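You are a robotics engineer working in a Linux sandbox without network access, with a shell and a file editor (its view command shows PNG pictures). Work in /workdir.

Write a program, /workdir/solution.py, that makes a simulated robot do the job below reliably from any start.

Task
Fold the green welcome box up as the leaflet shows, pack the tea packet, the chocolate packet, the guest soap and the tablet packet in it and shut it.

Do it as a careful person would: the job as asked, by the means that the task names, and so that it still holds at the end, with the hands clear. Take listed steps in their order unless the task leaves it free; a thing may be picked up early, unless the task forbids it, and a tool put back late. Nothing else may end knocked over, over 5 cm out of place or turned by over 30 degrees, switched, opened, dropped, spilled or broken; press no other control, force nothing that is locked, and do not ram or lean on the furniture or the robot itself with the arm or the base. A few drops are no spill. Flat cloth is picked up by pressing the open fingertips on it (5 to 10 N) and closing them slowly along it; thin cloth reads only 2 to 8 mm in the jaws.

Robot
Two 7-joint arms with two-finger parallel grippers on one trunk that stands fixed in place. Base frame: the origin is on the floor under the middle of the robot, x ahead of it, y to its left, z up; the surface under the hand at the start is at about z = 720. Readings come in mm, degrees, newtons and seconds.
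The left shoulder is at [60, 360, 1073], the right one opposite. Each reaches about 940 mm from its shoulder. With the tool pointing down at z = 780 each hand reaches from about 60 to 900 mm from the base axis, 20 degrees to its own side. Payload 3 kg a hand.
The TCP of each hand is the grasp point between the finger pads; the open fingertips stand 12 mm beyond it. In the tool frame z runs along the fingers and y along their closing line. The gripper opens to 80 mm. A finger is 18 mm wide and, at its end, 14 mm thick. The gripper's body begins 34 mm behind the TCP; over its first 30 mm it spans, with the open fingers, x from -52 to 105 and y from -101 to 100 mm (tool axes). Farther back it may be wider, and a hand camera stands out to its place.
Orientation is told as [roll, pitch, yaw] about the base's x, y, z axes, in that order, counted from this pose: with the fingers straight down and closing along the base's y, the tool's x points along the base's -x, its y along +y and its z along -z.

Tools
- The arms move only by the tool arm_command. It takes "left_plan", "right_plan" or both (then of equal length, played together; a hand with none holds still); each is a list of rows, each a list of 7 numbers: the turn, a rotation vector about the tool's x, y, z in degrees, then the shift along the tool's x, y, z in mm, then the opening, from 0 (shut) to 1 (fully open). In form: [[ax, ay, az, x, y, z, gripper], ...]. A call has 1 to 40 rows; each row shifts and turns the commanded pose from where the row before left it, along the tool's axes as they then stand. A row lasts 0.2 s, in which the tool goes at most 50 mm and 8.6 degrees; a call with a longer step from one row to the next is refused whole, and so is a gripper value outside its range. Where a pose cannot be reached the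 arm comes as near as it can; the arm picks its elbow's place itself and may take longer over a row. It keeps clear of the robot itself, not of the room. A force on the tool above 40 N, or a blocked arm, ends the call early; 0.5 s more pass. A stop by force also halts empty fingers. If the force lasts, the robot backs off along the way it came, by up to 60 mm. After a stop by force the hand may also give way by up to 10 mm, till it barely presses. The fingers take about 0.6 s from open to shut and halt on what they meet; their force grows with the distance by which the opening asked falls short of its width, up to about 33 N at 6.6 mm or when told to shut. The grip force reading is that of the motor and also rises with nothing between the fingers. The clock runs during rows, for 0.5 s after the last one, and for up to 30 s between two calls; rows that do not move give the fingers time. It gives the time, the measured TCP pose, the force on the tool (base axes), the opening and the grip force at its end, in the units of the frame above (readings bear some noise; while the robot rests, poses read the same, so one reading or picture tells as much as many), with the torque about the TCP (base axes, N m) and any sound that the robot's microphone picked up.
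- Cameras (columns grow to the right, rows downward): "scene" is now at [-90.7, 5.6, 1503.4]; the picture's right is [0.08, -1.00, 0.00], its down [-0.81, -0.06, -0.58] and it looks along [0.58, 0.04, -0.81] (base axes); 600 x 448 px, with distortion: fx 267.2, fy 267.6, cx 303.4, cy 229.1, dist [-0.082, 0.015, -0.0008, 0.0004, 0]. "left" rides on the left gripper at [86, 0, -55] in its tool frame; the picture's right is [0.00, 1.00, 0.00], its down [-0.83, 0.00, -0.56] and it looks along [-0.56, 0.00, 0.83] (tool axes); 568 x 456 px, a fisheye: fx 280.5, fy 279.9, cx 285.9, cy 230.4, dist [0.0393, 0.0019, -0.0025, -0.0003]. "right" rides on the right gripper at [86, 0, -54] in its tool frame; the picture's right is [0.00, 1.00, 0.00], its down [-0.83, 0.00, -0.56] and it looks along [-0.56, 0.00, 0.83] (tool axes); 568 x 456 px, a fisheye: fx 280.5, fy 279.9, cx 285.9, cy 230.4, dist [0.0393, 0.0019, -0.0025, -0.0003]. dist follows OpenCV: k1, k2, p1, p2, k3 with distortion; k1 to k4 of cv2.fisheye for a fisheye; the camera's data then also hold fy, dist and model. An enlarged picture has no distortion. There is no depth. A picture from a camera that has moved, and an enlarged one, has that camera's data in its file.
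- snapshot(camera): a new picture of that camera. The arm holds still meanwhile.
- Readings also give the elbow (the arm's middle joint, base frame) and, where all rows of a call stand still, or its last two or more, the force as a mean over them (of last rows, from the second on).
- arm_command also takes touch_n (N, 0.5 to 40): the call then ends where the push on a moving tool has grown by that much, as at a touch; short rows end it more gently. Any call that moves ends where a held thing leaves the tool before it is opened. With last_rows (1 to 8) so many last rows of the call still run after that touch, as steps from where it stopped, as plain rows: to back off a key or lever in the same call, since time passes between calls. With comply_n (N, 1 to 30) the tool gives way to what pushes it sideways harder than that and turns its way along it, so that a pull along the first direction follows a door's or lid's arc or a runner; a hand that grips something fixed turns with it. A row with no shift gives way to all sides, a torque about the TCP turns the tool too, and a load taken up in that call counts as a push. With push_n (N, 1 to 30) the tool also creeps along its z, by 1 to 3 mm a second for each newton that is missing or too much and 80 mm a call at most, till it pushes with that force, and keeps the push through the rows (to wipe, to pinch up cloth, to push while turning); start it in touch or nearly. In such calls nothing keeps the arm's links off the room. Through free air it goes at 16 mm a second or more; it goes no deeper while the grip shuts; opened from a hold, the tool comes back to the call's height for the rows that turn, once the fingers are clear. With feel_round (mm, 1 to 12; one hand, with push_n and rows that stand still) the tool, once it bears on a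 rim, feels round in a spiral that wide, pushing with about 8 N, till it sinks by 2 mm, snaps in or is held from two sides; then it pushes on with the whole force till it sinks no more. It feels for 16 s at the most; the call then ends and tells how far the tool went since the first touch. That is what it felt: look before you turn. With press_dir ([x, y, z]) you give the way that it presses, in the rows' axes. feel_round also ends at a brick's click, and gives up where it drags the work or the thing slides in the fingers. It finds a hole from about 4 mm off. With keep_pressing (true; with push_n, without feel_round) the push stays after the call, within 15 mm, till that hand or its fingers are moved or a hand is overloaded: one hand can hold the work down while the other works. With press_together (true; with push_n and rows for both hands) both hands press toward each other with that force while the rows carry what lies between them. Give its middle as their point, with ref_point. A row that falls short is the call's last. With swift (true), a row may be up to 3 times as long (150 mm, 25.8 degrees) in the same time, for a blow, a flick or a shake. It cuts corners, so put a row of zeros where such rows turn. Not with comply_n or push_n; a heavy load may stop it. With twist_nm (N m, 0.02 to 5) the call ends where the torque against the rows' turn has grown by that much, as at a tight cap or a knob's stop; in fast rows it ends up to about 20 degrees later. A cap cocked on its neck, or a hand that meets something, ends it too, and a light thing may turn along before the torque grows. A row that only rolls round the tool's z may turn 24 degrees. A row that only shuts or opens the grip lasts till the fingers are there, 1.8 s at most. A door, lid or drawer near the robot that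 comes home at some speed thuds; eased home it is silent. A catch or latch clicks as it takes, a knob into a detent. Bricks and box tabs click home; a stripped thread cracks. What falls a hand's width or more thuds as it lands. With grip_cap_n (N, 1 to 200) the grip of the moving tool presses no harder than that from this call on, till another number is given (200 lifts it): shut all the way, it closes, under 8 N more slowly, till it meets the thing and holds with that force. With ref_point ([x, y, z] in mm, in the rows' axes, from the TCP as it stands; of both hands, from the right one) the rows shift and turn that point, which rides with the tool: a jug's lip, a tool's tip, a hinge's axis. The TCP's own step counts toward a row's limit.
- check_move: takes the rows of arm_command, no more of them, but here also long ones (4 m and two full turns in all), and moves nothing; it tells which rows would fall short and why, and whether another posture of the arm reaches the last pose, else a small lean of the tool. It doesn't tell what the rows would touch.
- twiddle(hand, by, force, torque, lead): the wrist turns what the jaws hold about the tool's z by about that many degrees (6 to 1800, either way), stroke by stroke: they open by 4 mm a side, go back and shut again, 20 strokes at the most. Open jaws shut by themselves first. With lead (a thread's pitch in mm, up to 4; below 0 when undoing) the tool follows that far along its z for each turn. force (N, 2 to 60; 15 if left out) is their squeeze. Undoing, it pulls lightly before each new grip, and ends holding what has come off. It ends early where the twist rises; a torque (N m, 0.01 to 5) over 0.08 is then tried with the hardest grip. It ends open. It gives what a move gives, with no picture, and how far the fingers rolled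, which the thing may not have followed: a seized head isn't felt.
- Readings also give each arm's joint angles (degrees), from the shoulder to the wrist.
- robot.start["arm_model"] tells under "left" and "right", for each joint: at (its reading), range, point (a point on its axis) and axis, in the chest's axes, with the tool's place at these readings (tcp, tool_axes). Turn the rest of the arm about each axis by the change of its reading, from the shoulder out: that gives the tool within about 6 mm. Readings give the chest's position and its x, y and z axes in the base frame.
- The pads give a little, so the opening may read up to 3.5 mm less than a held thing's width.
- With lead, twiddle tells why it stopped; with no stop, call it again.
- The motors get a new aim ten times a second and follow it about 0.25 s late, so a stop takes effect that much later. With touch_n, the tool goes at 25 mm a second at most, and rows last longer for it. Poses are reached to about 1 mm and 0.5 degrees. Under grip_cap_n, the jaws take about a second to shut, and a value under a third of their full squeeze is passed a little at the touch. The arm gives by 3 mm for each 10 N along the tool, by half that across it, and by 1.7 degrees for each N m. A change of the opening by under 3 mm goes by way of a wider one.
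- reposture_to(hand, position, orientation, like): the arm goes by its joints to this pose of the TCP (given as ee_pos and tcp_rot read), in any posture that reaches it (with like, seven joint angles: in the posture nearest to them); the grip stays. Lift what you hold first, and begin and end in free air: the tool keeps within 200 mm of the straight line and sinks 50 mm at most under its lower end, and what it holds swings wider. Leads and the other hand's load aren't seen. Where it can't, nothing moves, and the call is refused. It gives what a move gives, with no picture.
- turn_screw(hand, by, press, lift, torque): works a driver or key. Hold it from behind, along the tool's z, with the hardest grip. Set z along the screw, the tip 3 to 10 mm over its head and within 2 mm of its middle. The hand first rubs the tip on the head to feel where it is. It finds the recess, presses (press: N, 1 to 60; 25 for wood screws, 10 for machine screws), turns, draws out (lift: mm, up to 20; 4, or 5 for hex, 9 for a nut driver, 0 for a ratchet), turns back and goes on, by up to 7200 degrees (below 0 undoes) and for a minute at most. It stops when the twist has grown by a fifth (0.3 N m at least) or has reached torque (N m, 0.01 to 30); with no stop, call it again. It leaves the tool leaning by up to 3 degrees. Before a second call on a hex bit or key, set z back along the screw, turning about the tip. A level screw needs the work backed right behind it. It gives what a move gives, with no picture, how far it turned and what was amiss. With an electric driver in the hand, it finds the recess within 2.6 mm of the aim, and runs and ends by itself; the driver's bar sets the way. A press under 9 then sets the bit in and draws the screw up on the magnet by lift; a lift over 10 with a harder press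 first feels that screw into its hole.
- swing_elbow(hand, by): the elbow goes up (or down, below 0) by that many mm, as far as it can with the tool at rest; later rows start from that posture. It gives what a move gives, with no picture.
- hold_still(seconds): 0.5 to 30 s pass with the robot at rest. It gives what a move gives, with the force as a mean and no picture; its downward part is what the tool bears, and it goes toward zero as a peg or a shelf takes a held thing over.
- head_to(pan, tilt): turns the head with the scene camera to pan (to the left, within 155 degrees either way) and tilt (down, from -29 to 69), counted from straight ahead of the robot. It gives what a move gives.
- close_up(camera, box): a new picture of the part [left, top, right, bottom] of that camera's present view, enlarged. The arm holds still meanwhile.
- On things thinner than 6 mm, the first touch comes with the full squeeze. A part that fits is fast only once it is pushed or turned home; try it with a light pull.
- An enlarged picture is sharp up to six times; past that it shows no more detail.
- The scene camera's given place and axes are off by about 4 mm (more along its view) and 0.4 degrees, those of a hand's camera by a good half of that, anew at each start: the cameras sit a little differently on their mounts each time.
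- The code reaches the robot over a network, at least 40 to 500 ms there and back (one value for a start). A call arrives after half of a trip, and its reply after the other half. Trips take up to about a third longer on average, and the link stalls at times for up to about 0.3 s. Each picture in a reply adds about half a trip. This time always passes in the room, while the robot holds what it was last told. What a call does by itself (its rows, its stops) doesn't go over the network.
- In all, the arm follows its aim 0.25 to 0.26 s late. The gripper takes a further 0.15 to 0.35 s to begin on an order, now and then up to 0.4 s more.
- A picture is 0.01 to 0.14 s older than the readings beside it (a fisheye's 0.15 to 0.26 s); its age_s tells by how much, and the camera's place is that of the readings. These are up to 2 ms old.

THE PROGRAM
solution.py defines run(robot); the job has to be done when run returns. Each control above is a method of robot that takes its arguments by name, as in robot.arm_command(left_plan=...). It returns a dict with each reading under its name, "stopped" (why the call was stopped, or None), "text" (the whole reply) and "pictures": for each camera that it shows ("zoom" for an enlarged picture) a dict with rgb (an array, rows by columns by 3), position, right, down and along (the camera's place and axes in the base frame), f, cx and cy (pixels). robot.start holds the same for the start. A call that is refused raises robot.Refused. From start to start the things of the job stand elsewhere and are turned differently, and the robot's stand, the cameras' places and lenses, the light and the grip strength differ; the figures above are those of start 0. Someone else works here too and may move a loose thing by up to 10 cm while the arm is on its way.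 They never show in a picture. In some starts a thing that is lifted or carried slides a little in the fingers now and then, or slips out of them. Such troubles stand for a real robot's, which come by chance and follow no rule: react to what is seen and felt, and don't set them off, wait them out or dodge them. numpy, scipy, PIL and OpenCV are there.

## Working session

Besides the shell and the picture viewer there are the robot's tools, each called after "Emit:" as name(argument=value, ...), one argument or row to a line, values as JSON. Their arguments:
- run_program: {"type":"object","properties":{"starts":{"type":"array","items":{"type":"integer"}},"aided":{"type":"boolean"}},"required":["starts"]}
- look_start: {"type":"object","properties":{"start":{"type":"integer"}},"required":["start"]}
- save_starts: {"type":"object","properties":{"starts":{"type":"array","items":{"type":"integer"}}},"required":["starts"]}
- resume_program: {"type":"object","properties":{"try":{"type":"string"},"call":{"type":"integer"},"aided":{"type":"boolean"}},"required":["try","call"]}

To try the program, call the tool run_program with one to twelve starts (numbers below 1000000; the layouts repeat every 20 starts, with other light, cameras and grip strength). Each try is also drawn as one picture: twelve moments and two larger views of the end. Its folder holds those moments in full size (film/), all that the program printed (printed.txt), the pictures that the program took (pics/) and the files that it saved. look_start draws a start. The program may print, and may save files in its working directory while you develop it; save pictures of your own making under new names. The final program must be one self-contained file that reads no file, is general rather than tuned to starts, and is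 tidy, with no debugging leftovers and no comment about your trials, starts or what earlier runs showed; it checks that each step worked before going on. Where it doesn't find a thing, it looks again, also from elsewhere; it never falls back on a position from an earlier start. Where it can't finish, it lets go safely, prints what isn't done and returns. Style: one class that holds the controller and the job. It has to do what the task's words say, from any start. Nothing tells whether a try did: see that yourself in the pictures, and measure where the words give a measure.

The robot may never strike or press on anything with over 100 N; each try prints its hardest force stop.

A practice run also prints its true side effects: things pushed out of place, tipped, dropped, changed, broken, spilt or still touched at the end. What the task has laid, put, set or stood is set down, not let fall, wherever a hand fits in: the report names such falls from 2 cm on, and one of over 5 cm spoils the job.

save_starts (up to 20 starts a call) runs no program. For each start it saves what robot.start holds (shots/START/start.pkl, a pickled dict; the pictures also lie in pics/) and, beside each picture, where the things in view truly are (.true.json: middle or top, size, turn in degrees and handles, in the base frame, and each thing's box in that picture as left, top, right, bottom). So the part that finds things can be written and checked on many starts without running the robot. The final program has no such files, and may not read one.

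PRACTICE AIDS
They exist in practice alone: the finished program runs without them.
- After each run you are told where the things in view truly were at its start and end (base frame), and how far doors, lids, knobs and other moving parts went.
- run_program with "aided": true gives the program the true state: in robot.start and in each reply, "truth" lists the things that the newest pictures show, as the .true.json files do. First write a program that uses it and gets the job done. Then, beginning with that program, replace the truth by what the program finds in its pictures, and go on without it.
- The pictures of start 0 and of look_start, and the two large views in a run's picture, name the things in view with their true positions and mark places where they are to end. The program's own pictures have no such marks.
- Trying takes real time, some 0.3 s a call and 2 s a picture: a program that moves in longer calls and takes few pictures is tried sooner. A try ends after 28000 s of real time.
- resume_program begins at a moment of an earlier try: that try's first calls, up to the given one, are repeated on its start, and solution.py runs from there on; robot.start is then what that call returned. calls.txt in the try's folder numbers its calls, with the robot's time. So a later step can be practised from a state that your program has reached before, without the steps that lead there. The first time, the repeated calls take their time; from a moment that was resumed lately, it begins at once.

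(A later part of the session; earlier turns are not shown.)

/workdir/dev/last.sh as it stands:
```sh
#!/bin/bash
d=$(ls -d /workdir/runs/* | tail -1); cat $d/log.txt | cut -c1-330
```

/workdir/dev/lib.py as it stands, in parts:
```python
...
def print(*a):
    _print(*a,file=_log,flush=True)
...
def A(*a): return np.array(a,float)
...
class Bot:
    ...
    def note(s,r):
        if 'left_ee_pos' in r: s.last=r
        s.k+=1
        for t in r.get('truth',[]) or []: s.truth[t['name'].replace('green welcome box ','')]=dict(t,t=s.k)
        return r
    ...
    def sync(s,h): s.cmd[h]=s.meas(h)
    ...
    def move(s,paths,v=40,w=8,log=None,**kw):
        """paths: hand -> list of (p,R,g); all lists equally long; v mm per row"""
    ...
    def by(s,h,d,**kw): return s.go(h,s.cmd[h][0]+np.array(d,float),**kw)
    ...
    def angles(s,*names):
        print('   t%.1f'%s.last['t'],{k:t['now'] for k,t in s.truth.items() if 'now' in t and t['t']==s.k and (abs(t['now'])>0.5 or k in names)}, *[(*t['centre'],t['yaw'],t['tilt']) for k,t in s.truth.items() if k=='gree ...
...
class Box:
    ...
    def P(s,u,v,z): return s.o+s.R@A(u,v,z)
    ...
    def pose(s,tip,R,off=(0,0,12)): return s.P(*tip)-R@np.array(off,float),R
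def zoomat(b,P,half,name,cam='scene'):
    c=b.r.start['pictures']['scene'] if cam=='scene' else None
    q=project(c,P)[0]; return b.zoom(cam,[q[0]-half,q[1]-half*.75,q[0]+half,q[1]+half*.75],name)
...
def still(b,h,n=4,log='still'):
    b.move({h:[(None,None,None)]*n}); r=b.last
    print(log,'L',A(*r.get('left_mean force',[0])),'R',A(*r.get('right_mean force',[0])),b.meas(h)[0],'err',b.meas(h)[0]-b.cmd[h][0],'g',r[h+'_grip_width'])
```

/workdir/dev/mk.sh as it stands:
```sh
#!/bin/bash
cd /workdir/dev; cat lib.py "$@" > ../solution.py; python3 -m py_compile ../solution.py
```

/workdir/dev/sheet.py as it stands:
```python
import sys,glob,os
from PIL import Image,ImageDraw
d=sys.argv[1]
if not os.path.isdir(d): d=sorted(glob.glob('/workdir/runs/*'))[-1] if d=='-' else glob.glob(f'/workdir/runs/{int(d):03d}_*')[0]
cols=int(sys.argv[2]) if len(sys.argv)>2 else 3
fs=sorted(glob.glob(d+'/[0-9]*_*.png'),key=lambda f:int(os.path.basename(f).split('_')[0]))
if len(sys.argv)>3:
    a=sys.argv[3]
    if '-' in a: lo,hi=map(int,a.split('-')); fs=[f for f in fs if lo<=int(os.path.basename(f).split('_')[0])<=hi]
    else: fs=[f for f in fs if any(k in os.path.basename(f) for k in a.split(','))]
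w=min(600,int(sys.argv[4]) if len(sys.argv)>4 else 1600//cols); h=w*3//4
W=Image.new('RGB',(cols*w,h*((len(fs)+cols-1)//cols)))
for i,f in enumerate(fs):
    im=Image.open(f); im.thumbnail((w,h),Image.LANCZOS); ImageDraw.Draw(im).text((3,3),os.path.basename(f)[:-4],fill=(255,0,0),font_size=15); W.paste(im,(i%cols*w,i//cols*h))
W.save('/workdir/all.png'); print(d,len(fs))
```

Emit:
run_program(
  starts=[0],
  aided=true,
)

```text
start 0: the program ran to its end; ended at 84 s after 37 calls; force stops 0; side effects: wb box left inner is still touched; picture: runs/012_start0/film.png
truly, at the start (base frame, mm): green welcome box middle [365.0, 25.0, 721.0], turned -89.0 degrees; tea packet middle [620.0, 201.0, 731.0], turned 140.0 degrees; green welcome box inside top [369.0, 25.0, 723.0], turned -89.0 degrees; chocolate packet middle [545.0, 311.0, 728.0], turned -176.0 degrees; guest soap middle [633.0, -224.0, 729.0], turned -53.0 degrees; tablet packet middle [533.0, -238.0, 729.0], turned 161.0 degrees; green welcome box right lid wing middle [539.0, -80.0, 721.0], turned to 0.0 degrees (shut 90.0, open 0.0); green welcome box right back ear middle [453.0, -93.0, 721.0], turned to 0.0 degrees (shut 90.0, open 0.0); welcome box leaflet middle [800.0, -64.0, 853.0], turned -91.0 degrees; green welcome box right inner wall middle [370.0, -169.0, 721.0], turned to 0.0 degrees (shut 90.0, open 0.0); green welcome box left back ear middle [447.0, 147.0, 721.0], turned to 0.0 degrees (shut 90.0, open 0.0); green welcome box right wall top middle [369.0, -136.0, 721.0], turned to 0.0 degrees (shut 90.0, open 0.0); green welcome box left lid wing middle [533.0, 138.0, 721.0], turned to 0.0 degrees (shut 90.0, open 0.0); green welcome box left inner wall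 middle [360.0, 218.0, 721.0], turned to 0.0 degrees (shut 90.0, open 0.0); green welcome box left wall top middle [361.0, 185.0, 721.0], turned to 0.0 degrees (shut 90.0, open 0.0); green welcome box right outer wall middle [368.0, -103.0, 721.0], turned to -0.0 degrees (shut 90.0, open 0.0)
truly, at the end (base frame, mm): green welcome box middle [369.0, 25.0, 722.0], turned -88.0 degrees; tea packet middle [620.0, 201.0, 731.0], turned 140.0 degrees; green welcome box inside top [373.0, 25.0, 723.0], turned -88.0 degrees; chocolate packet middle [545.0, 311.0, 728.0], turned -176.0 degrees; guest soap middle [633.0, -224.0, 729.0], turned -53.0 degrees; tablet packet middle [533.0, -238.0, 729.0], turned 161.0 degrees; green welcome box left inner wall middle [361.0, 217.0, 721.0], turned to 0.4 degrees (shut 90.0, open 0.0); green welcome box left wall top middle [362.0, 185.0, 721.0], turned to -0.3 degrees (shut 90.0, open 0.0); green welcome box left outer wall middle [364.0, 152.0, 722.0], turned to -0.0 degrees (shut 90.0, open 0.0); green welcome box left front ear middle [280.0, 141.0, 722.0], turned to 0.1 degrees (shut 90.0, open 0.0); green welcome box left back ear middle [449.0, 148.0, 722.0], turned to 0.3 degrees (shut 90.0, open 0.0); green welcome box right inner wall middle [377.0, -168.0, 722.0], turned to -0.1 degrees (shut 90.0, open 0.0); green welcome box right wall top middle [376.0, -136.0, 722.0], turned to -0.0 degrees (shut 90.0, open 0.0); green welcome box right outer wall middle [374.0, -103.0, 722.0], turned to 0.1 degrees (shut 90.0, open 0.0); green welcome box right front ear middle [289.0, -99.0, 722.0], turned to -0.0 degrees (shut 90.0, open 0.0); green welcome box left lid wing middle [536.0, 140.0, 722.0], turned to 0.2 degrees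 (shut 90.0, open 0.0)
truly, parts that move: green welcome box right lid wing turns from 90 (shut) to 0 (open) degrees: 0 at the start, 0 to 0 on the way, 0 at the end; green welcome box right back ear turns from 90 (shut) to 0 (open) degrees: 0 at the start, 0 to 0 on the way, -0 at the end; green welcome box right inner wall turns from 90 (shut) to 0 (open) degrees: 0 at the start, -0.1 to 0 on the way, -0.1 at the end; green welcome box left back ear turns from 90 (shut) to 0 (open) degrees: 0 at the start, 0 to 0.3 on the way, 0.3 at the end; green welcome box right wall top turns from 90 (shut) to 0 (open) degrees: 0 at the start, 0 to 0 on the way, -0 at the end; green welcome box left lid wing turns from 90 (shut) to 0 (open) degrees: 0 at the start, 0 to 0.3 on the way, 0.2 at the end; green welcome box left inner wall turns from 90 (shut) to 0 (open) degrees: 0 at the start, 0 to 6.8 on the way, 0.4 at the end; green welcome box left wall top turns from 90 (shut) to 0 (open) degrees: 0 at the start, -0.3 to 5.2 on the way, -0.3 at the end
```

```bash
cd /workdir; dev/last.sh
```

```text
t4.0 go l [359.5 224.  742.9] err[-0.6  0.3 -0.4] 0.1d F[-0.1  0.7  0.2] g77.0 r [227.8  74.7 741.9] err[-0.9 -1.6  1.9] 0.3d F[ 0.  -0.3  0.5] g0.0 
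t5.3  l [359.9 223.9 737.6] err[0. 0. 0.] 0.0d F[-0.3 -0.1  1.5] g77.0 stopped in row 3 (left hand): the force on the tool changed 
t6.5 press l [359.9 223.9 737.1] err[0. 0. 0.] 0.0d F[-4.5 -0.4 24.5] g76.9 
t8.1  r [227.8  74.9 732.5] err[0. 0. 0.] 0.0d F[0.  0.  0.3] g0.0 stopped in row 4 (right hand): the force on the tool changed
t10.0 push r [236.2  74.7 732.6] err[0. 0. 0.] 0.0d F[-4.1 -0.7  1. ] g0.0 
t13.8 lift r [241.1  75.5 761.6] err[0. 0. 0.] 0.0d F[-6.4  1.  -2.9] g0.0 
   t13.8 {'left inner wall': 6.8, 'left wall top': 5.2, 'left outer wall': -4.7, 'front wall': 9.3} (371.0, 27.0, 747.0, -87.0, 7)
   t15.0 {} (371.0, 25.0, 722.0, -87.0, 0)
to60 L [-0.6 -0.5 28.5] R [ 0.  -0.1  0.1] [265.8  76.3 776. ] err [ 3.1 -0.8  1.8] g 0.0
   t18.9 {} (371.0, 25.0, 722.0, -87.0, 0)
   t21.4 {} (371.0, 25.0, 722.0, -87.0, 0)
to90 L [-0.3 -0.7 28.7] R [-0.1  0.  -0. ] [295.3  78.1 783.5] err [3.6 0.3 1.5] g 0.0
   t25.9 {} (370.0, 25.0, 722.0, -87.0, 0)
   t28.3 {} (370.0, 25.0, 722.0, -87.0, 0)
to90 L [-0.3 -0.4 28.4] R [ 0.1 -0.   0.1] [294.2  77.  784.2] err [ 2.5 -0.8  2.2] g 0.0
   t32.0 {} (370.0, 25.0, 722.0, -87.0, 0)
still L [-0.3 -0.3 28.8] R [-0.1 -0.   0. ] [294.3  77.  784.2] err [ 2.6 -0.8  2.2] g 0.0
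   t44.4 {} (370.0, 25.0, 722.0, -87.0, 0)
   t46.9 {} (370.0, 25.0, 722.0, -87.0, 0)
to107 L [-0.1 -0.3 28.6] R [-0.   0.1  0.1] [308.8  78.2 783.3] err [2.9 0.  3. ] g 0.0
   t51.3 {} (370.0, 25.0, 722.0, -88.0, 0)
   t53.4 {} (370.0, 25.0, 722.0, -88.0, 0)
   t57.1 {} (369.0, 25.0, 722.0, -88.0, 0)
ear60 L [-0.2 -0.3 28.8] R [-0.2  0.2 -0.1] [ 336.8 -103.9  763.4] err [ 2.1 -0.6  1.4] g 0.0
   t63.3 {} (369.0, 25.0, 722.0, -88.0, 0)
   t65.0 {} (369.0, 25.0, 722.0, -88.0, 0)
ear90 L [-0.3 -0.4 28.5] R [-0.1  0.1  0. ] [350.2 -81.8 764.8] err [ 3.  -0.4  2.8] g 0.0
   t69.2 {} (369.0, 25.0, 722.0, -88.0, 0)
   t70.9 {} (369.0, 25.0, 722.0, -88.0, 0)
ear110 L [-0.1 -0.4 28.7] R [-0.  -0.  -0.1] [352.5 -73.9 764.4] err [ 2.7 -1.6  2.4] g 0.0
   t74.8 {} (369.0, 25.0, 722.0, -88.0, 0)
   t76.4 {} (369.0, 25.0, 722.0, -88.0, 0)
ear130 L [-0.1 -0.4 28.7] R [ 0.2 -0.   0.1] [351.5 -62.3 765. ] err [ 2.1 -1.3  3. ] g 0.0
   t80.3 {} (369.0, 25.0, 722.0, -88.0, 0)
   t81.9 {} (369.0, 25.0, 722.0, -88.0, 0)
real 134.60546779632568 84.1
```

```bash
cd /workdir/dev; cat > e7.py <<'E'
import time
S=(None,None,None)
sin=lambda a:np.sin(np.radians(a)); cos=lambda a:np.cos(np.radians(a))
def run(robot):
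    t0=time.time()
    b=Bot(robot); B=Box(365.04,24.62,1.42)
    Z=lambda n:(zoomat(b,B.P(0,0,20),75,n))
    TL=B.T(yaw=-179,pitch=18); T=B.T(0); off=(-9,0,12); v=0
    b.move({L:[B.pose((100,150,160),B.T(-90))+(.95,),B.pose((15,0,60),TL)+(.95,),B.pose((15,0,12),TL)+(.95,)],Rr:[B.pose((-121,-200,190),T,off)+(.6,),B.pose((-121,-100,50),T,off)+(.6,),B.pose((-121,v,8),T,off)+(.6,)]},log='go')
    print(b.last['left_joint angles'],b.last['right_joint angles'])
    b.by(L,[0,0,-15],v=4,touch_n=3); b.move({L:[S]*3},push_n=28,keep_pressing=True,log='press',press_dir=list(TL.T@A(0,0,-1)))
    b.by(Rr,[0,0,-15],v=4,touch_n=2)
    pd=list(T.T@B.R@A(1,0,0))
    b.move({Rr:[S]*6},push_n=6,press_dir=pd,log='push')
    p0=b.cmd[Rr][0].copy()
    b.move({Rr:[(p0+B.R@A(58.5*(1-cos(a)),0,58.5*sin(a)),None,None) for a in np.arange(2,33,2)]},push_n=6,press_dir=pd,log='lift'); b.angles()
    b.move({Rr:[(b.cmd[Rr][0]+B.R@A(-10,0,-12),None,None),B.pose((-122,v,8),T,off)+(None,),S,S]},v=15,log='re'); b.angles(); b.sync(Rr)
    if b.truth['front wall']['now']<6: Z('fail'); return
    def pt(a):
        tau=np.clip(a-40,0,35); R=B.T(0,pitch=-tau)
        if a<=90-tau: return B.pose((-56.5-58.5*cos(a)-1.5*sin(a)+10*sin(tau),v,1.5+58.5*sin(a)-10*cos(tau)),R,off)+(None,)
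        return B.pose((-56.5-48.5*cos(a)-1.5*sin(a),v,1.5+48.5*sin(a)-1.5*cos(a)),R,off)+(None,)
    a0=15
    for a,wait in ((60,0),(90,0),(90,10),(107,0)):
        b.move({Rr:[pt(t) for t in np.arange(a0,a+.1,(a-a0)/np.ceil((a-a0)/8))]},v=10,log=''); still(b,Rr,6,f'to{a}'); b.angles()
        if wait: b.note(robot.hold_still(seconds=wait)); still(b,Rr,6); b.angles()
        a0=a-40
        b.move({Rr:[pt(t) for t in np.arange(a,a0-1,-10)]},v=10); b.angles()
    b.note(robot.hold_still(seconds=3)); b.angles(); Z('wall')
    # right front ear
    T=B.T(0,pitch=-15)
    b.move({Rr:[B.pose((-110,v,70),T,off)+(0,),B.pose((-85,-135,70),T)+(None,),B.pose((-85,-135,30),T)+(None,)]})
    def ear(a): 
        c=A(-56.5,-95)+36*A(sin(a),-cos(a))+(1.5+14*abs(sin(a))+9*abs(cos(a)))*A(-cos(a),-sin(a))
        return B.pose((*c,30),T)+(None,)
    a0=0
    for a in (60,90,110):
        b.move({Rr:[ear(t) for t in np.arange(a0,a+1,10)]},v=12); still(b,Rr,6,f'ear{a}'); b.angles(); a0=a-40
        b.move({Rr:[ear(t) for t in np.arange(a,a0-1,-10)]},v=12); b.angles()
    b.by(Rr,[0,-100,100]); Z('end')
    print('real',time.time()-t0,b.last['t'])
E
./mk.sh e7.py
```

```text
(no output)
```

Emit:
run_program(
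  starts=[0],
  aided=true,
)

```text
start 0: the program ran to its end; ended at 17 s after 8 calls; force stops 0; side effects: wb box is still touched; picture: runs/013_start0/film.png
truly, at the start (base frame, mm): green welcome box middle [365.0, 25.0, 721.0], turned -89.0 degrees; tea packet middle [620.0, 201.0, 731.0], turned 140.0 degrees; green welcome box inside top [369.0, 25.0, 723.0], turned -89.0 degrees; chocolate packet middle [545.0, 311.0, 728.0], turned -176.0 degrees; guest soap middle [633.0, -224.0, 729.0], turned -53.0 degrees; tablet packet middle [533.0, -238.0, 729.0], turned 161.0 degrees; green welcome box right lid wing middle [539.0, -80.0, 721.0], turned to 0.0 degrees (shut 90.0, open 0.0); green welcome box right back ear middle [453.0, -93.0, 721.0], turned to 0.0 degrees (shut 90.0, open 0.0); welcome box leaflet middle [800.0, -64.0, 853.0], turned -91.0 degrees; green welcome box right inner wall middle [370.0, -169.0, 721.0], turned to 0.0 degrees (shut 90.0, open 0.0); green welcome box left back ear middle [447.0, 147.0, 721.0], turned to 0.0 degrees (shut 90.0, open 0.0); green welcome box right wall top middle [369.0, -136.0, 721.0], turned to 0.0 degrees (shut 90.0, open 0.0); green welcome box left lid wing middle [533.0, 138.0, 721.0], turned to 0.0 degrees (shut 90.0, open 0.0); green welcome box left inner wall middle [360.0, 218.0, 721.0], turned to 0.0 degrees (shut 90.0, open 0.0); green welcome box left wall top middle [361.0, 185.0, 721.0], turned to 0.0 degrees (shut 90.0, open 0.0); green welcome box right outer wall middle [368.0, -103.0, 721.0], turned to -0.0 degrees (shut 90.0, open 0.0)
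truly, at the end (base frame, mm): green welcome box middle [365.0, 24.0, 721.0], turned -89.0 degrees; tea packet middle [620.0, 201.0, 731.0], turned 140.0 degrees; green welcome box inside top [369.0, 25.0, 723.0], turned -89.0 degrees; chocolate packet middle [545.0, 311.0, 728.0], turned -176.0 degrees; guest soap middle [633.0, -224.0, 729.0], turned -53.0 degrees; tablet packet middle [533.0, -238.0, 729.0], turned 161.0 degrees; green welcome box front wall middle [279.0, 22.0, 722.0], turned to 0.0 degrees (shut 90.0, open 0.0); green welcome box back wall middle [451.0, 27.0, 722.0], turned to 0.0 degrees (shut 90.0, open 0.0); green welcome box left front ear middle [277.0, 142.0, 722.0], turned to 0.0 degrees (shut 90.0, open 0.0); green welcome box left outer wall middle [362.0, 152.0, 722.0], turned to 0.0 degrees (shut 90.0, open 0.0); green welcome box right front ear middle [284.0, -98.0, 722.0], turned to 0.0 degrees (shut 90.0, open 0.0); green welcome box right outer wall middle [368.0, -104.0, 722.0], turned to 0.0 degrees (shut 90.0, open 0.0); green welcome box left back ear middle [447.0, 146.0, 722.0], turned to 0.0 degrees (shut 90.0, open 0.0); green welcome box right back ear middle [453.0, -93.0, 722.0], turned to 0.0 degrees (shut 90.0, open 0.0); green welcome box lid middle [536.0, 29.0, 722.0], turned to -0.0 degrees (shut 90.0, open 0.0); green welcome box left wall top middle [361.0, 185.0, 722.0], turned to -0.0 degrees (shut 90.0, open 0.0)
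truly, parts that move: green welcome box right lid wing turns from 90 (shut) to 0 (open) degrees: 0 at the start, 0 to 0 on the way, 0 at the end; green welcome box right back ear turns from 90 (shut) to 0 (open) degrees: 0 at the start, 0 to 0 on the way, 0 at the end; green welcome box right inner wall turns from 90 (shut) to 0 (open) degrees: 0 at the start, 0 to 0 on the way, 0 at the end; green welcome box left back ear turns from 90 (shut) to 0 (open) degrees: 0 at the start, 0 to 0 on the way, 0 at the end; green welcome box right wall top turns from 90 (shut) to 0 (open) degrees: 0 at the start, 0 to 0 on the way, 0 at the end; green welcome box left lid wing turns from 90 (shut) to 0 (open) degrees: 0 at the start, 0 to 0 on the way, 0 at the end; green welcome box left inner wall turns from 90 (shut) to 0 (open) degrees: 0 at the start, 0 to 0 on the way, 0 at the end; green welcome box left wall top turns from 90 (shut) to 0 (open) degrees: 0 at the start, 0 to 0 on the way, -0 at the end
```

```bash
cd /workdir; dev/last.sh
```

```text
t7.9 go l [384.4  25.8 743.8] err[0. 0. 0.] 0.0d F[-0.1  0.7  0.2] g77.0 r [236.3  18.3 740. ] err[0. 0. 0.] 0.0d F[ 0.1 -0.3  0.4] g47.7 stopped in row 27 (right hand): the arm was blocked (forearm the right forearm leant on something, up to 40 N hardest press of base, trunk or arm so far: 38 N stops so far: 1
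[23.5, 32.0, 17.9, 131.9, 4.9, 31.1, -142.4] [-22.1, -97.7, 107.7, 141.6, 108.0, 85.7, 13.3]
t10.1  l [383.6  25.9 737.5] err[0. 0. 0.] 0.0d F[-0.4 -0.8  0.6] g77.0 stopped in row 4 (left hand): the force on the tool changed  the right forearm leant on something, up to 42 N hardest press of base, trunk or arm so far: 42 N stops so far: 1
t11.3 press l [383.5  25.6 737. ] err[0. 0. 0.] 0.0d F[-8.7  4.5 28.8] g76.5  the right forearm leant on something, up to 4 N hardest press of base, trunk or arm so far: 42 N stops so far: 1
t12.6  r [236.2  18.3 734.2] err[0. 0. 0.] 0.0d F[0.3 0.7 0. ] g47.7 stopped in row 4 (right hand): the arm was blocked (forearm  the right forearm leant on something, up to 35 N hardest press of base, trunk or arm so far: 42 N stops so far: 2
t13.6 push r [236.1  18.3 734.1] err[0. 0. 0.] 0.0d F[-0.1  0.  -0.2] g47.7 stopped in row 2 (right hand): the arm was blocked (forearm  the right forearm leant on something, up to 38 N hardest press of base, trunk or arm so far: 42 N stops so far: 3
t14.5 lift r [236.1  18.  733.8] err[0. 0. 0.] 0.0d F[ 0.5  0.3 -0.5] g47.7 stopped in row 2 (right hand): the arm was blocked (forearm  the right forearm leant on something, up to 20 N hardest press of base, trunk or arm so far: 42 N stops so far: 4
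   t14.5 {} (365.0, 24.0, 721.0, -89.0, 0)
t16.4 re r [233.5  21.6 740.2] err[-0.6  0.2  0.2] 0.2d F[-0.2 -0.7  0.9] g47.7  the right forearm leant on something, up to 9 N hardest press of base, trunk or arm so far: 42 N stops so far: 4
   t16.4 {} (365.0, 24.0, 721.0, -89.0, 0)
```

```bash
cd /workdir/dev; sed -i 's/B.pose((-121,-200,190),T,off)+(.6,),B.pose((-121,-100,50),T,off)+(.6,)/B.pose((30,-200,190),T,off)+(.6,),B.pose((-121,-30,60),T,off)+(.6,)/' e7.py; ./mk.sh e7.py
```

```text
(no output)
```

Emit:
run_program(
  starts=[0],
  aided=true,
)

```text
start 0: the program ran to its end; ended at 15 s after 8 calls; force stops 1, the hardest at 40 N; side effects: wb box is still touched; picture: runs/014_start0/film.png
truly, at the start (base frame, mm): green welcome box middle [365.0, 25.0, 721.0], turned -89.0 degrees; tea packet middle [620.0, 201.0, 731.0], turned 140.0 degrees; green welcome box inside top [369.0, 25.0, 723.0], turned -89.0 degrees; chocolate packet middle [545.0, 311.0, 728.0], turned -176.0 degrees; guest soap middle [633.0, -224.0, 729.0], turned -53.0 degrees; tablet packet middle [533.0, -238.0, 729.0], turned 161.0 degrees; green welcome box right lid wing middle [539.0, -80.0, 721.0], turned to 0.0 degrees (shut 90.0, open 0.0); green welcome box right back ear middle [453.0, -93.0, 721.0], turned to 0.0 degrees (shut 90.0, open 0.0); welcome box leaflet middle [800.0, -64.0, 853.0], turned -91.0 degrees; green welcome box right inner wall middle [370.0, -169.0, 721.0], turned to 0.0 degrees (shut 90.0, open 0.0); green welcome box left back ear middle [447.0, 147.0, 721.0], turned to 0.0 degrees (shut 90.0, open 0.0); green welcome box right wall top middle [369.0, -136.0, 721.0], turned to 0.0 degrees (shut 90.0, open 0.0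); green welcome box left lid wing middle [533.0, 138.0, 721.0], turned to 0.0 degrees (shut 90.0, open 0.0); green welcome box left inner wall middle [360.0, 218.0, 721.0], turned to 0.0 degrees (shut 90.0, open 0.0); green welcome box left wall top middle [361.0, 185.0, 721.0], turned to 0.0 degrees (shut 90.0, open 0.0); green welcome box right outer wall middle [368.0, -103.0, 721.0], turned to -0.0 degrees (shut 90.0, open 0.0)
truly, at the end (base frame, mm): green welcome box middle [365.0, 24.0, 721.0], turned -89.0 degrees; tea packet middle [620.0, 201.0, 731.0], turned 140.0 degrees; green welcome box inside top [369.0, 25.0, 723.0], turned -89.0 degrees; chocolate packet middle [545.0, 311.0, 728.0], turned -176.0 degrees; guest soap middle [633.0, -224.0, 729.0], turned -53.0 degrees; tablet packet middle [533.0, -238.0, 729.0], turned 161.0 degrees; green welcome box front wall middle [280.0, 22.0, 722.0], turned to 0.0 degrees (shut 90.0, open 0.0); green welcome box back wall middle [451.0, 27.0, 722.0], turned to 0.0 degrees (shut 90.0, open 0.0); green welcome box left front ear middle [277.0, 142.0, 722.0], turned to 0.0 degrees (shut 90.0, open 0.0); green welcome box right front ear middle [284.0, -98.0, 722.0], turned to 0.0 degrees (shut 90.0, open 0.0); green welcome box left outer wall middle [362.0, 152.0, 722.0], turned to 0.0 degrees (shut 90.0, open 0.0); green welcome box right outer wall middle [369.0, -104.0, 722.0], turned to 0.0 degrees (shut 90.0, open 0.0); green welcome box left back ear middle [447.0, 146.0, 722.0], turned to 0.0 degrees (shut 90.0, open 0.0); green welcome box right back ear middle [453.0, -93.0, 722.0], turned to 0.0 degrees (shut 90.0, open 0.0); green welcome box lid middle [536.0, 29.0, 722.0], turned to -0.0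 degrees (shut 90.0, open 0.0); green welcome box left wall top middle [361.0, 185.0, 722.0], turned to -0.0 degrees (shut 90.0, open 0.0)
truly, parts that move: green welcome box right lid wing turns from 90 (shut) to 0 (open) degrees: 0 at the start, 0 to 0 on the way, 0 at the end; green welcome box right back ear turns from 90 (shut) to 0 (open) degrees: 0 at the start, 0 to 0 on the way, 0 at the end; green welcome box right inner wall turns from 90 (shut) to 0 (open) degrees: 0 at the start, 0 to 0 on the way, 0 at the end; green welcome box left back ear turns from 90 (shut) to 0 (open) degrees: 0 at the start, 0 to 0 on the way, 0 at the end; green welcome box right wall top turns from 90 (shut) to 0 (open) degrees: 0 at the start, 0 to 0 on the way, 0 at the end; green welcome box left lid wing turns from 90 (shut) to 0 (open) degrees: 0 at the start, 0 to 0 on the way, 0 at the end; green welcome box left inner wall turns from 90 (shut) to 0 (open) degrees: 0 at the start, 0 to 0 on the way, 0 at the end; green welcome box left wall top turns from 90 (shut) to 0 (open) degrees: 0 at the start, 0 to 0 on the way, -0 at the end
```

```bash
cd /workdir; dev/last.sh; python3 dev/sheet.py - 2
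```

```text
t5.8 go l [385.3  26.4 743.3] err[ 1.6  1.3 -0.1] 0.2d F[-0.2  0.6  0.6] g77.0 r [234.9  21.9 740.2] err[-0.2  0.5  0.2] 0.4d F[ 0.  -0.3  0.7] g47.7 
[22.0, 32.3, 19.0, 131.8, 3.2, 31.2, -140.8] [49.6, 26.8, 9.4, 146.7, -30.6, 8.2, 86.8]
t7.5  l [385.   25.7 737.7] err[0. 0. 0.] 0.0d F[-0.1 -0.8  0.7] g77.0 stopped in row 3 (left hand): the force on the tool changed 
t8.7 press l [384.9  25.4 737. ] err[0. 0. 0.] 0.0d F[-6.   3.6 25.8] g76.6 
t10.2  r [235.4  22.7 732.3] err[0. 0. 0.] 0.0d F[-0.5 -2.1  7.1] g47.7 stopped in row 4 (right hand): the force on the tool changed
t13.0 push r [238.   22.2 732.1] err[0. 0. 0.] 0.0d F[ 0.7 -0.1  0. ] g47.7  right hand out of reach, approached as far as the arm can: row 2 (row 2: the arm would meet the robot's body; short by 0.0 mm and 0.0 degrees)
t13.9 lift r [238.1  22.4 732.2] err[0. 0. 0.] 0.0d F[-0.5 -0.8 -0.7] g47.7  right hand out of reach, approached as far as the arm can: row 1 (row 1: the arm would meet the robot's body; short by 2.0 mm and 0.0 degrees)
   t13.9 {} (365.0, 24.0, 721.0, -89.0, 0)
t15.2 re r [236.9  22.3 732.4] err[0. 0. 0.] 0.0d F[0.3 0.3 0.9] g48.1 stopped in row 4 (right hand): the force on the tool passed  stops so far: 1, the hardest at 40 N
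   t15.2 {} (365.0, 24.0, 721.0, -89.0, 0)
/workdir/runs/014_start0 1
```

```bash
cd /workdir; python3 - <<'E'
from PIL import Image
import glob
d='runs/014_start0/'
a=Image.open(glob.glob(d+'0*fail.png')[0]); f=Image.open(d+'film.png').crop((0,600,1280,1000))
W=Image.new('RGB',(1280,850)); W.paste(a,(0,0)); W.paste(Image.open(sorted(glob.glob(d+'film/*'))[-1]),(620,0)); W.paste(f,(0,450)); W.save('all.png')
E
```

```text
(no output)
```

View /workdir/all.png

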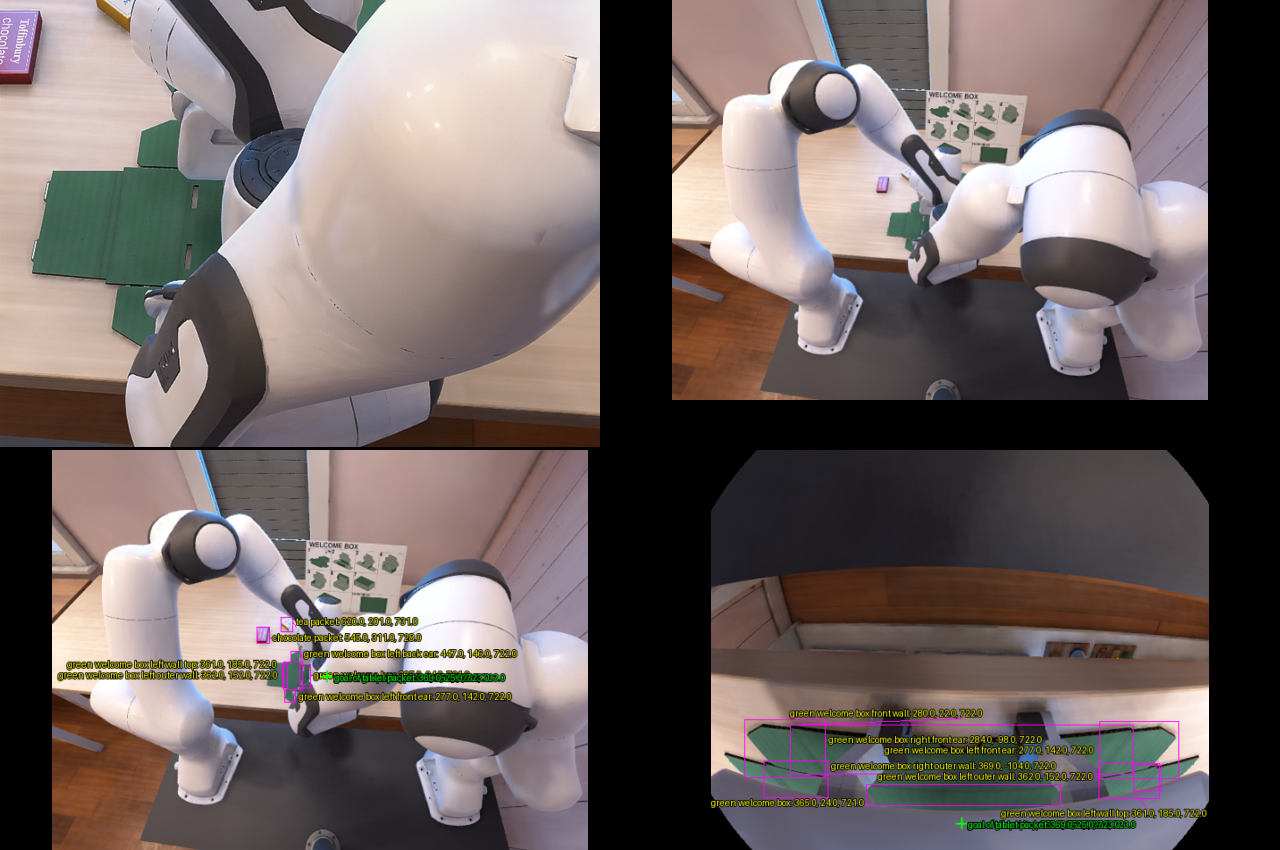

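```bash
cd /workdir/dev; cat > e7.py <<'E'
import time
S=(None,None,None)
sin=lambda a:np.sin(np.radians(a)); cos=lambda a:np.cos(np.radians(a))
def run(robot):
    t0=time.time()
    b=Bot(robot); B=Box(365.04,24.62,1.42)
    Z=lambda n:(zoomat(b,B.P(0,0,20),75,n))
    TL=B.T(pitch=33); T=B.T(-90,roll=25); off=(-9,14,12); v=-45
    b.move({L:[B.pose((15,48,60),TL)+(.9,),B.pose((15,48,14),TL)+(.9,)],Rr:[B.pose((-70,-100,120),T,off)+(0,),B.pose((-121,v,8),T,off)+(0,)]},log='go')
    print(b.last['left_joint angles'],b.last['right_joint angles'])
    b.by(L,[0,0,-15],v=4,touch_n=3); b.move({L:[S]*3},push_n=28,keep_pressing=True,log='press',press_dir=list(TL.T@A(0,0,-1)))
    b.by(Rr,[0,0,-15],v=4,touch_n=2)
    pd=list(T.T@B.R@A(1,0,0))
    b.move({Rr:[S]*6},push_n=6,press_dir=pd,log='push')
    p0=b.cmd[Rr][0].copy()
    b.move({Rr:[(p0+B.R@A(58.5*(1-cos(a)),0,58.5*sin(a)),None,None) for a in np.arange(2,33,2)]},push_n=6,press_dir=pd,log='lift'); b.angles()
    b.move({Rr:[(b.cmd[Rr][0]+B.R@A(-10,0,-12),None,None),B.pose((-122,v,8),T,off)+(None,),S,S]},v=15,log='re'); b.angles(); b.sync(Rr)
    if b.truth['front wall']['now']<6: Z('fail'); return
    def pt(a):
        if a<=90: return B.pose((-56.5-58.5*cos(a)-1.5*sin(a),v,1.5+58.5*sin(a)-14),T,off)+(None,)
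        return B.pose((-56.5-44*cos(a)-1.5*sin(a),v,1.5+44*sin(a)-1.5*cos(a)-3),T,off)+(None,)
    a0=18
    for a,wait in ((60,0),(90,0),(90,10),(107,0)):
        b.move({Rr:[pt(t) for t in np.arange(a0,a+.1,(a-a0)/np.ceil((a-a0)/8))]},v=10,log=''); still(b,Rr,6,f'to{a}'); b.angles()
        if wait: b.note(robot.hold_still(seconds=wait)); still(b,Rr,6); b.angles()
        a0=a-40
        b.move({Rr:[pt(t) for t in np.arange(a,a0-1,-10)]},v=10); b.angles()
    b.note(robot.hold_still(seconds=3)); b.angles(); Z('wall')
    # right front ear
    b.move({Rr:[B.pose((-110,v,70),T,off)+(0,),B.pose((-85,-135,70),T)+(None,),B.pose((-85,-135,30),T)+(None,)]})
    def ear(a): 
        c=A(-56.5,-95)+36*A(sin(a),-cos(a))+(1.5+9*abs(sin(a))+14*abs(cos(a)))*A(-cos(a),-sin(a))
        return B.pose((*c,30),T)+(None,)
    a0=0
    for a in (60,90,110):
        b.move({Rr:[ear(t) for t in np.arange(a0,a+1,10)]},v=12); still(b,Rr,6,f'ear{a}'); b.angles(); a0=a-40
        b.move({Rr:[ear(t) for t in np.arange(a,a0-1,-10)]},v=12); b.angles()
    b.by(Rr,[0,-100,100]); Z('end')
    print('real',time.time()-t0,b.last['t'])
E
./mk.sh e7.py
```

```text
(no output)
```

Emit:
run_program(
  starts=[0],
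  aided=true,
)

```text
start 0: the program ran to its end; ended at 16 s after 8 calls; force stops 0; side effects: wb box is still touched; wb box left side is still touched; picture: runs/015_start0/film.png
truly, at the start (base frame, mm): green welcome box middle [365.0, 25.0, 721.0], turned -89.0 degrees; tea packet middle [620.0, 201.0, 731.0], turned 140.0 degrees; green welcome box inside top [369.0, 25.0, 723.0], turned -89.0 degrees; chocolate packet middle [545.0, 311.0, 728.0], turned -176.0 degrees; guest soap middle [633.0, -224.0, 729.0], turned -53.0 degrees; tablet packet middle [533.0, -238.0, 729.0], turned 161.0 degrees; green welcome box right lid wing middle [539.0, -80.0, 721.0], turned to 0.0 degrees (shut 90.0, open 0.0); green welcome box right back ear middle [453.0, -93.0, 721.0], turned to 0.0 degrees (shut 90.0, open 0.0); welcome box leaflet middle [800.0, -64.0, 853.0], turned -91.0 degrees; green welcome box right inner wall middle [370.0, -169.0, 721.0], turned to 0.0 degrees (shut 90.0, open 0.0); green welcome box left back ear middle [447.0, 147.0, 721.0], turned to 0.0 degrees (shut 90.0, open 0.0); green welcome box right wall top middle [369.0, -136.0, 721.0], turned to 0.0 degrees (shut 90.0, open 0.0); green welcome box left lid wing middle [533.0, 138.0, 721.0], turned to 0.0 degrees (shut 90.0, open 0.0); green welcome box left inner wall middle [360.0, 218.0, 721.0], turned to 0.0 degrees (shut 90.0, open 0.0); green welcome box left wall top middle [361.0, 185.0, 721.0], turned to 0.0 degrees (shut 90.0, open 0.0); green welcome box right outer wall middle [368.0, -103.0, 721.0], turned to -0.0 degrees (shut 90.0, open 0.0)
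truly, at the end (base frame, mm): green welcome box middle [367.0, 24.0, 721.0], turned -88.0 degrees; tea packet middle [620.0, 201.0, 731.0], turned 140.0 degrees; green welcome box inside top [371.0, 24.0, 723.0], turned -88.0 degrees; chocolate packet middle [545.0, 311.0, 728.0], turned -176.0 degrees; guest soap middle [633.0, -224.0, 729.0], turned -53.0 degrees; tablet packet middle [533.0, -238.0, 729.0], turned 161.0 degrees; green welcome box front wall middle [282.0, 21.0, 722.0], turned to 0.1 degrees (shut 90.0, open 0.0); green welcome box back wall middle [453.0, 27.0, 721.0], turned to 0.0 degrees (shut 90.0, open 0.0); green welcome box left outer wall middle [363.0, 152.0, 722.0], turned to 0.0 degrees (shut 90.0, open 0.0); green welcome box left back ear middle [448.0, 147.0, 722.0], turned to 0.0 degrees (shut 90.0, open 0.0); green welcome box right front ear middle [287.0, -99.0, 722.0], turned to 0.0 degrees (shut 90.0, open 0.0); green welcome box left wall top middle [362.0, 185.0, 722.0], turned to -0.0 degrees (shut 90.0, open 0.0); green welcome box left front ear middle [278.0, 141.0, 722.0], turned to 0.0 degrees (shut 90.0, open 0.0); green welcome box left inner wall middle [360.0, 217.0, 722.0], turned to -0.0 degrees (shut 90.0, open 0.0); green welcome box lid middle [538.0, 30.0, 722.0], turned to -0.0 degrees (shut 90.0, open 0.0); green welcome box left lid wing middle [535.0, 139.0, 722.0], turned to 0.0 degrees (shut 90.0, open 0.0)
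truly, parts that move: green welcome box right lid wing turns from 90 (shut) to 0 (open) degrees: 0 at the start, 0 to 0 on the way, 0 at the end; green welcome box right back ear turns from 90 (shut) to 0 (open) degrees: 0 at the start, 0 to 0 on the way, 0 at the end; green welcome box right inner wall turns from 90 (shut) to 0 (open) degrees: 0 at the start, 0 to 0 on the way, 0 at the end; green welcome box left back ear turns from 90 (shut) to 0 (open) degrees: 0 at the start, 0 to 0 on the way, 0 at the end; green welcome box right wall top turns from 90 (shut) to 0 (open) degrees: 0 at the start, 0 to 0 on the way, 0 at the end; green welcome box left lid wing turns from 90 (shut) to 0 (open) degrees: 0 at the start, 0 to 0 on the way, 0 at the end; green welcome box left inner wall turns from 90 (shut) to 0 (open) degrees: 0 at the start, 0 to 0 on the way, -0 at the end; green welcome box left wall top turns from 90 (shut) to 0 (open) degrees: 0 at the start, 0 to 0 on the way, -0 at the end
```

```bash
cd /workdir; dev/last.sh; python3 dev/sheet.py - 2
```

```text
t3.8 go l [385.   73.4 744.2] err[-0.4  0.3  0.1] 0.2d F[-0.1  0.6  0.3] g72.0 r [232.3 -22.  744.1] err[ 1.2 -1.4  1.4] 0.3d F[ 0.2 -0.5  0.5] g0.0 
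[18.9, 33.6, 15.5, 127.9, 13.6, 47.9, 23.8] [50.3, 25.1, 13.0, 143.4, 144.0, 11.8, 6.1]
t5.1  l [384.9  73.9 738.1] err[0. 0. 0.] 0.0d F[0.  0.  1.6] g72.0 stopped in row 3 (left hand): the force on the tool changed 
t6.4 press l [384.9  73.8 737.7] err[0. 0. 0.] 0.0d F[-8.1  4.9 29.1] g72.1 
t7.9  r [231.3 -21.3 735. ] err[0. 0. 0.] 0.0d F[ 0.3 -0.4  1.4] g0.0 stopped in row 4 (right hand): the force on the tool changed
t9.8 push r [238.6 -21.9 735. ] err[0. 0. 0.] 0.0d F[-4.7 -1.1  1.7] g0.0 
t13.6 lift r [259.4 -20.7 765.6] err[0. 0. 0.] 0.0d F[-0.9 -0.2  0.3] g0.0 
   t13.6 {} (367.0, 24.0, 721.0, -88.0, 0)
t15.4 re r [230.5 -21.3 743.6] err[ 0.4 -0.6  0.9] 0.3d F[-0.1  0.6  0.3] g0.0 
   t15.4 {} (367.0, 24.0, 721.0, -88.0, 0)
/workdir/runs/015_start0 1
```

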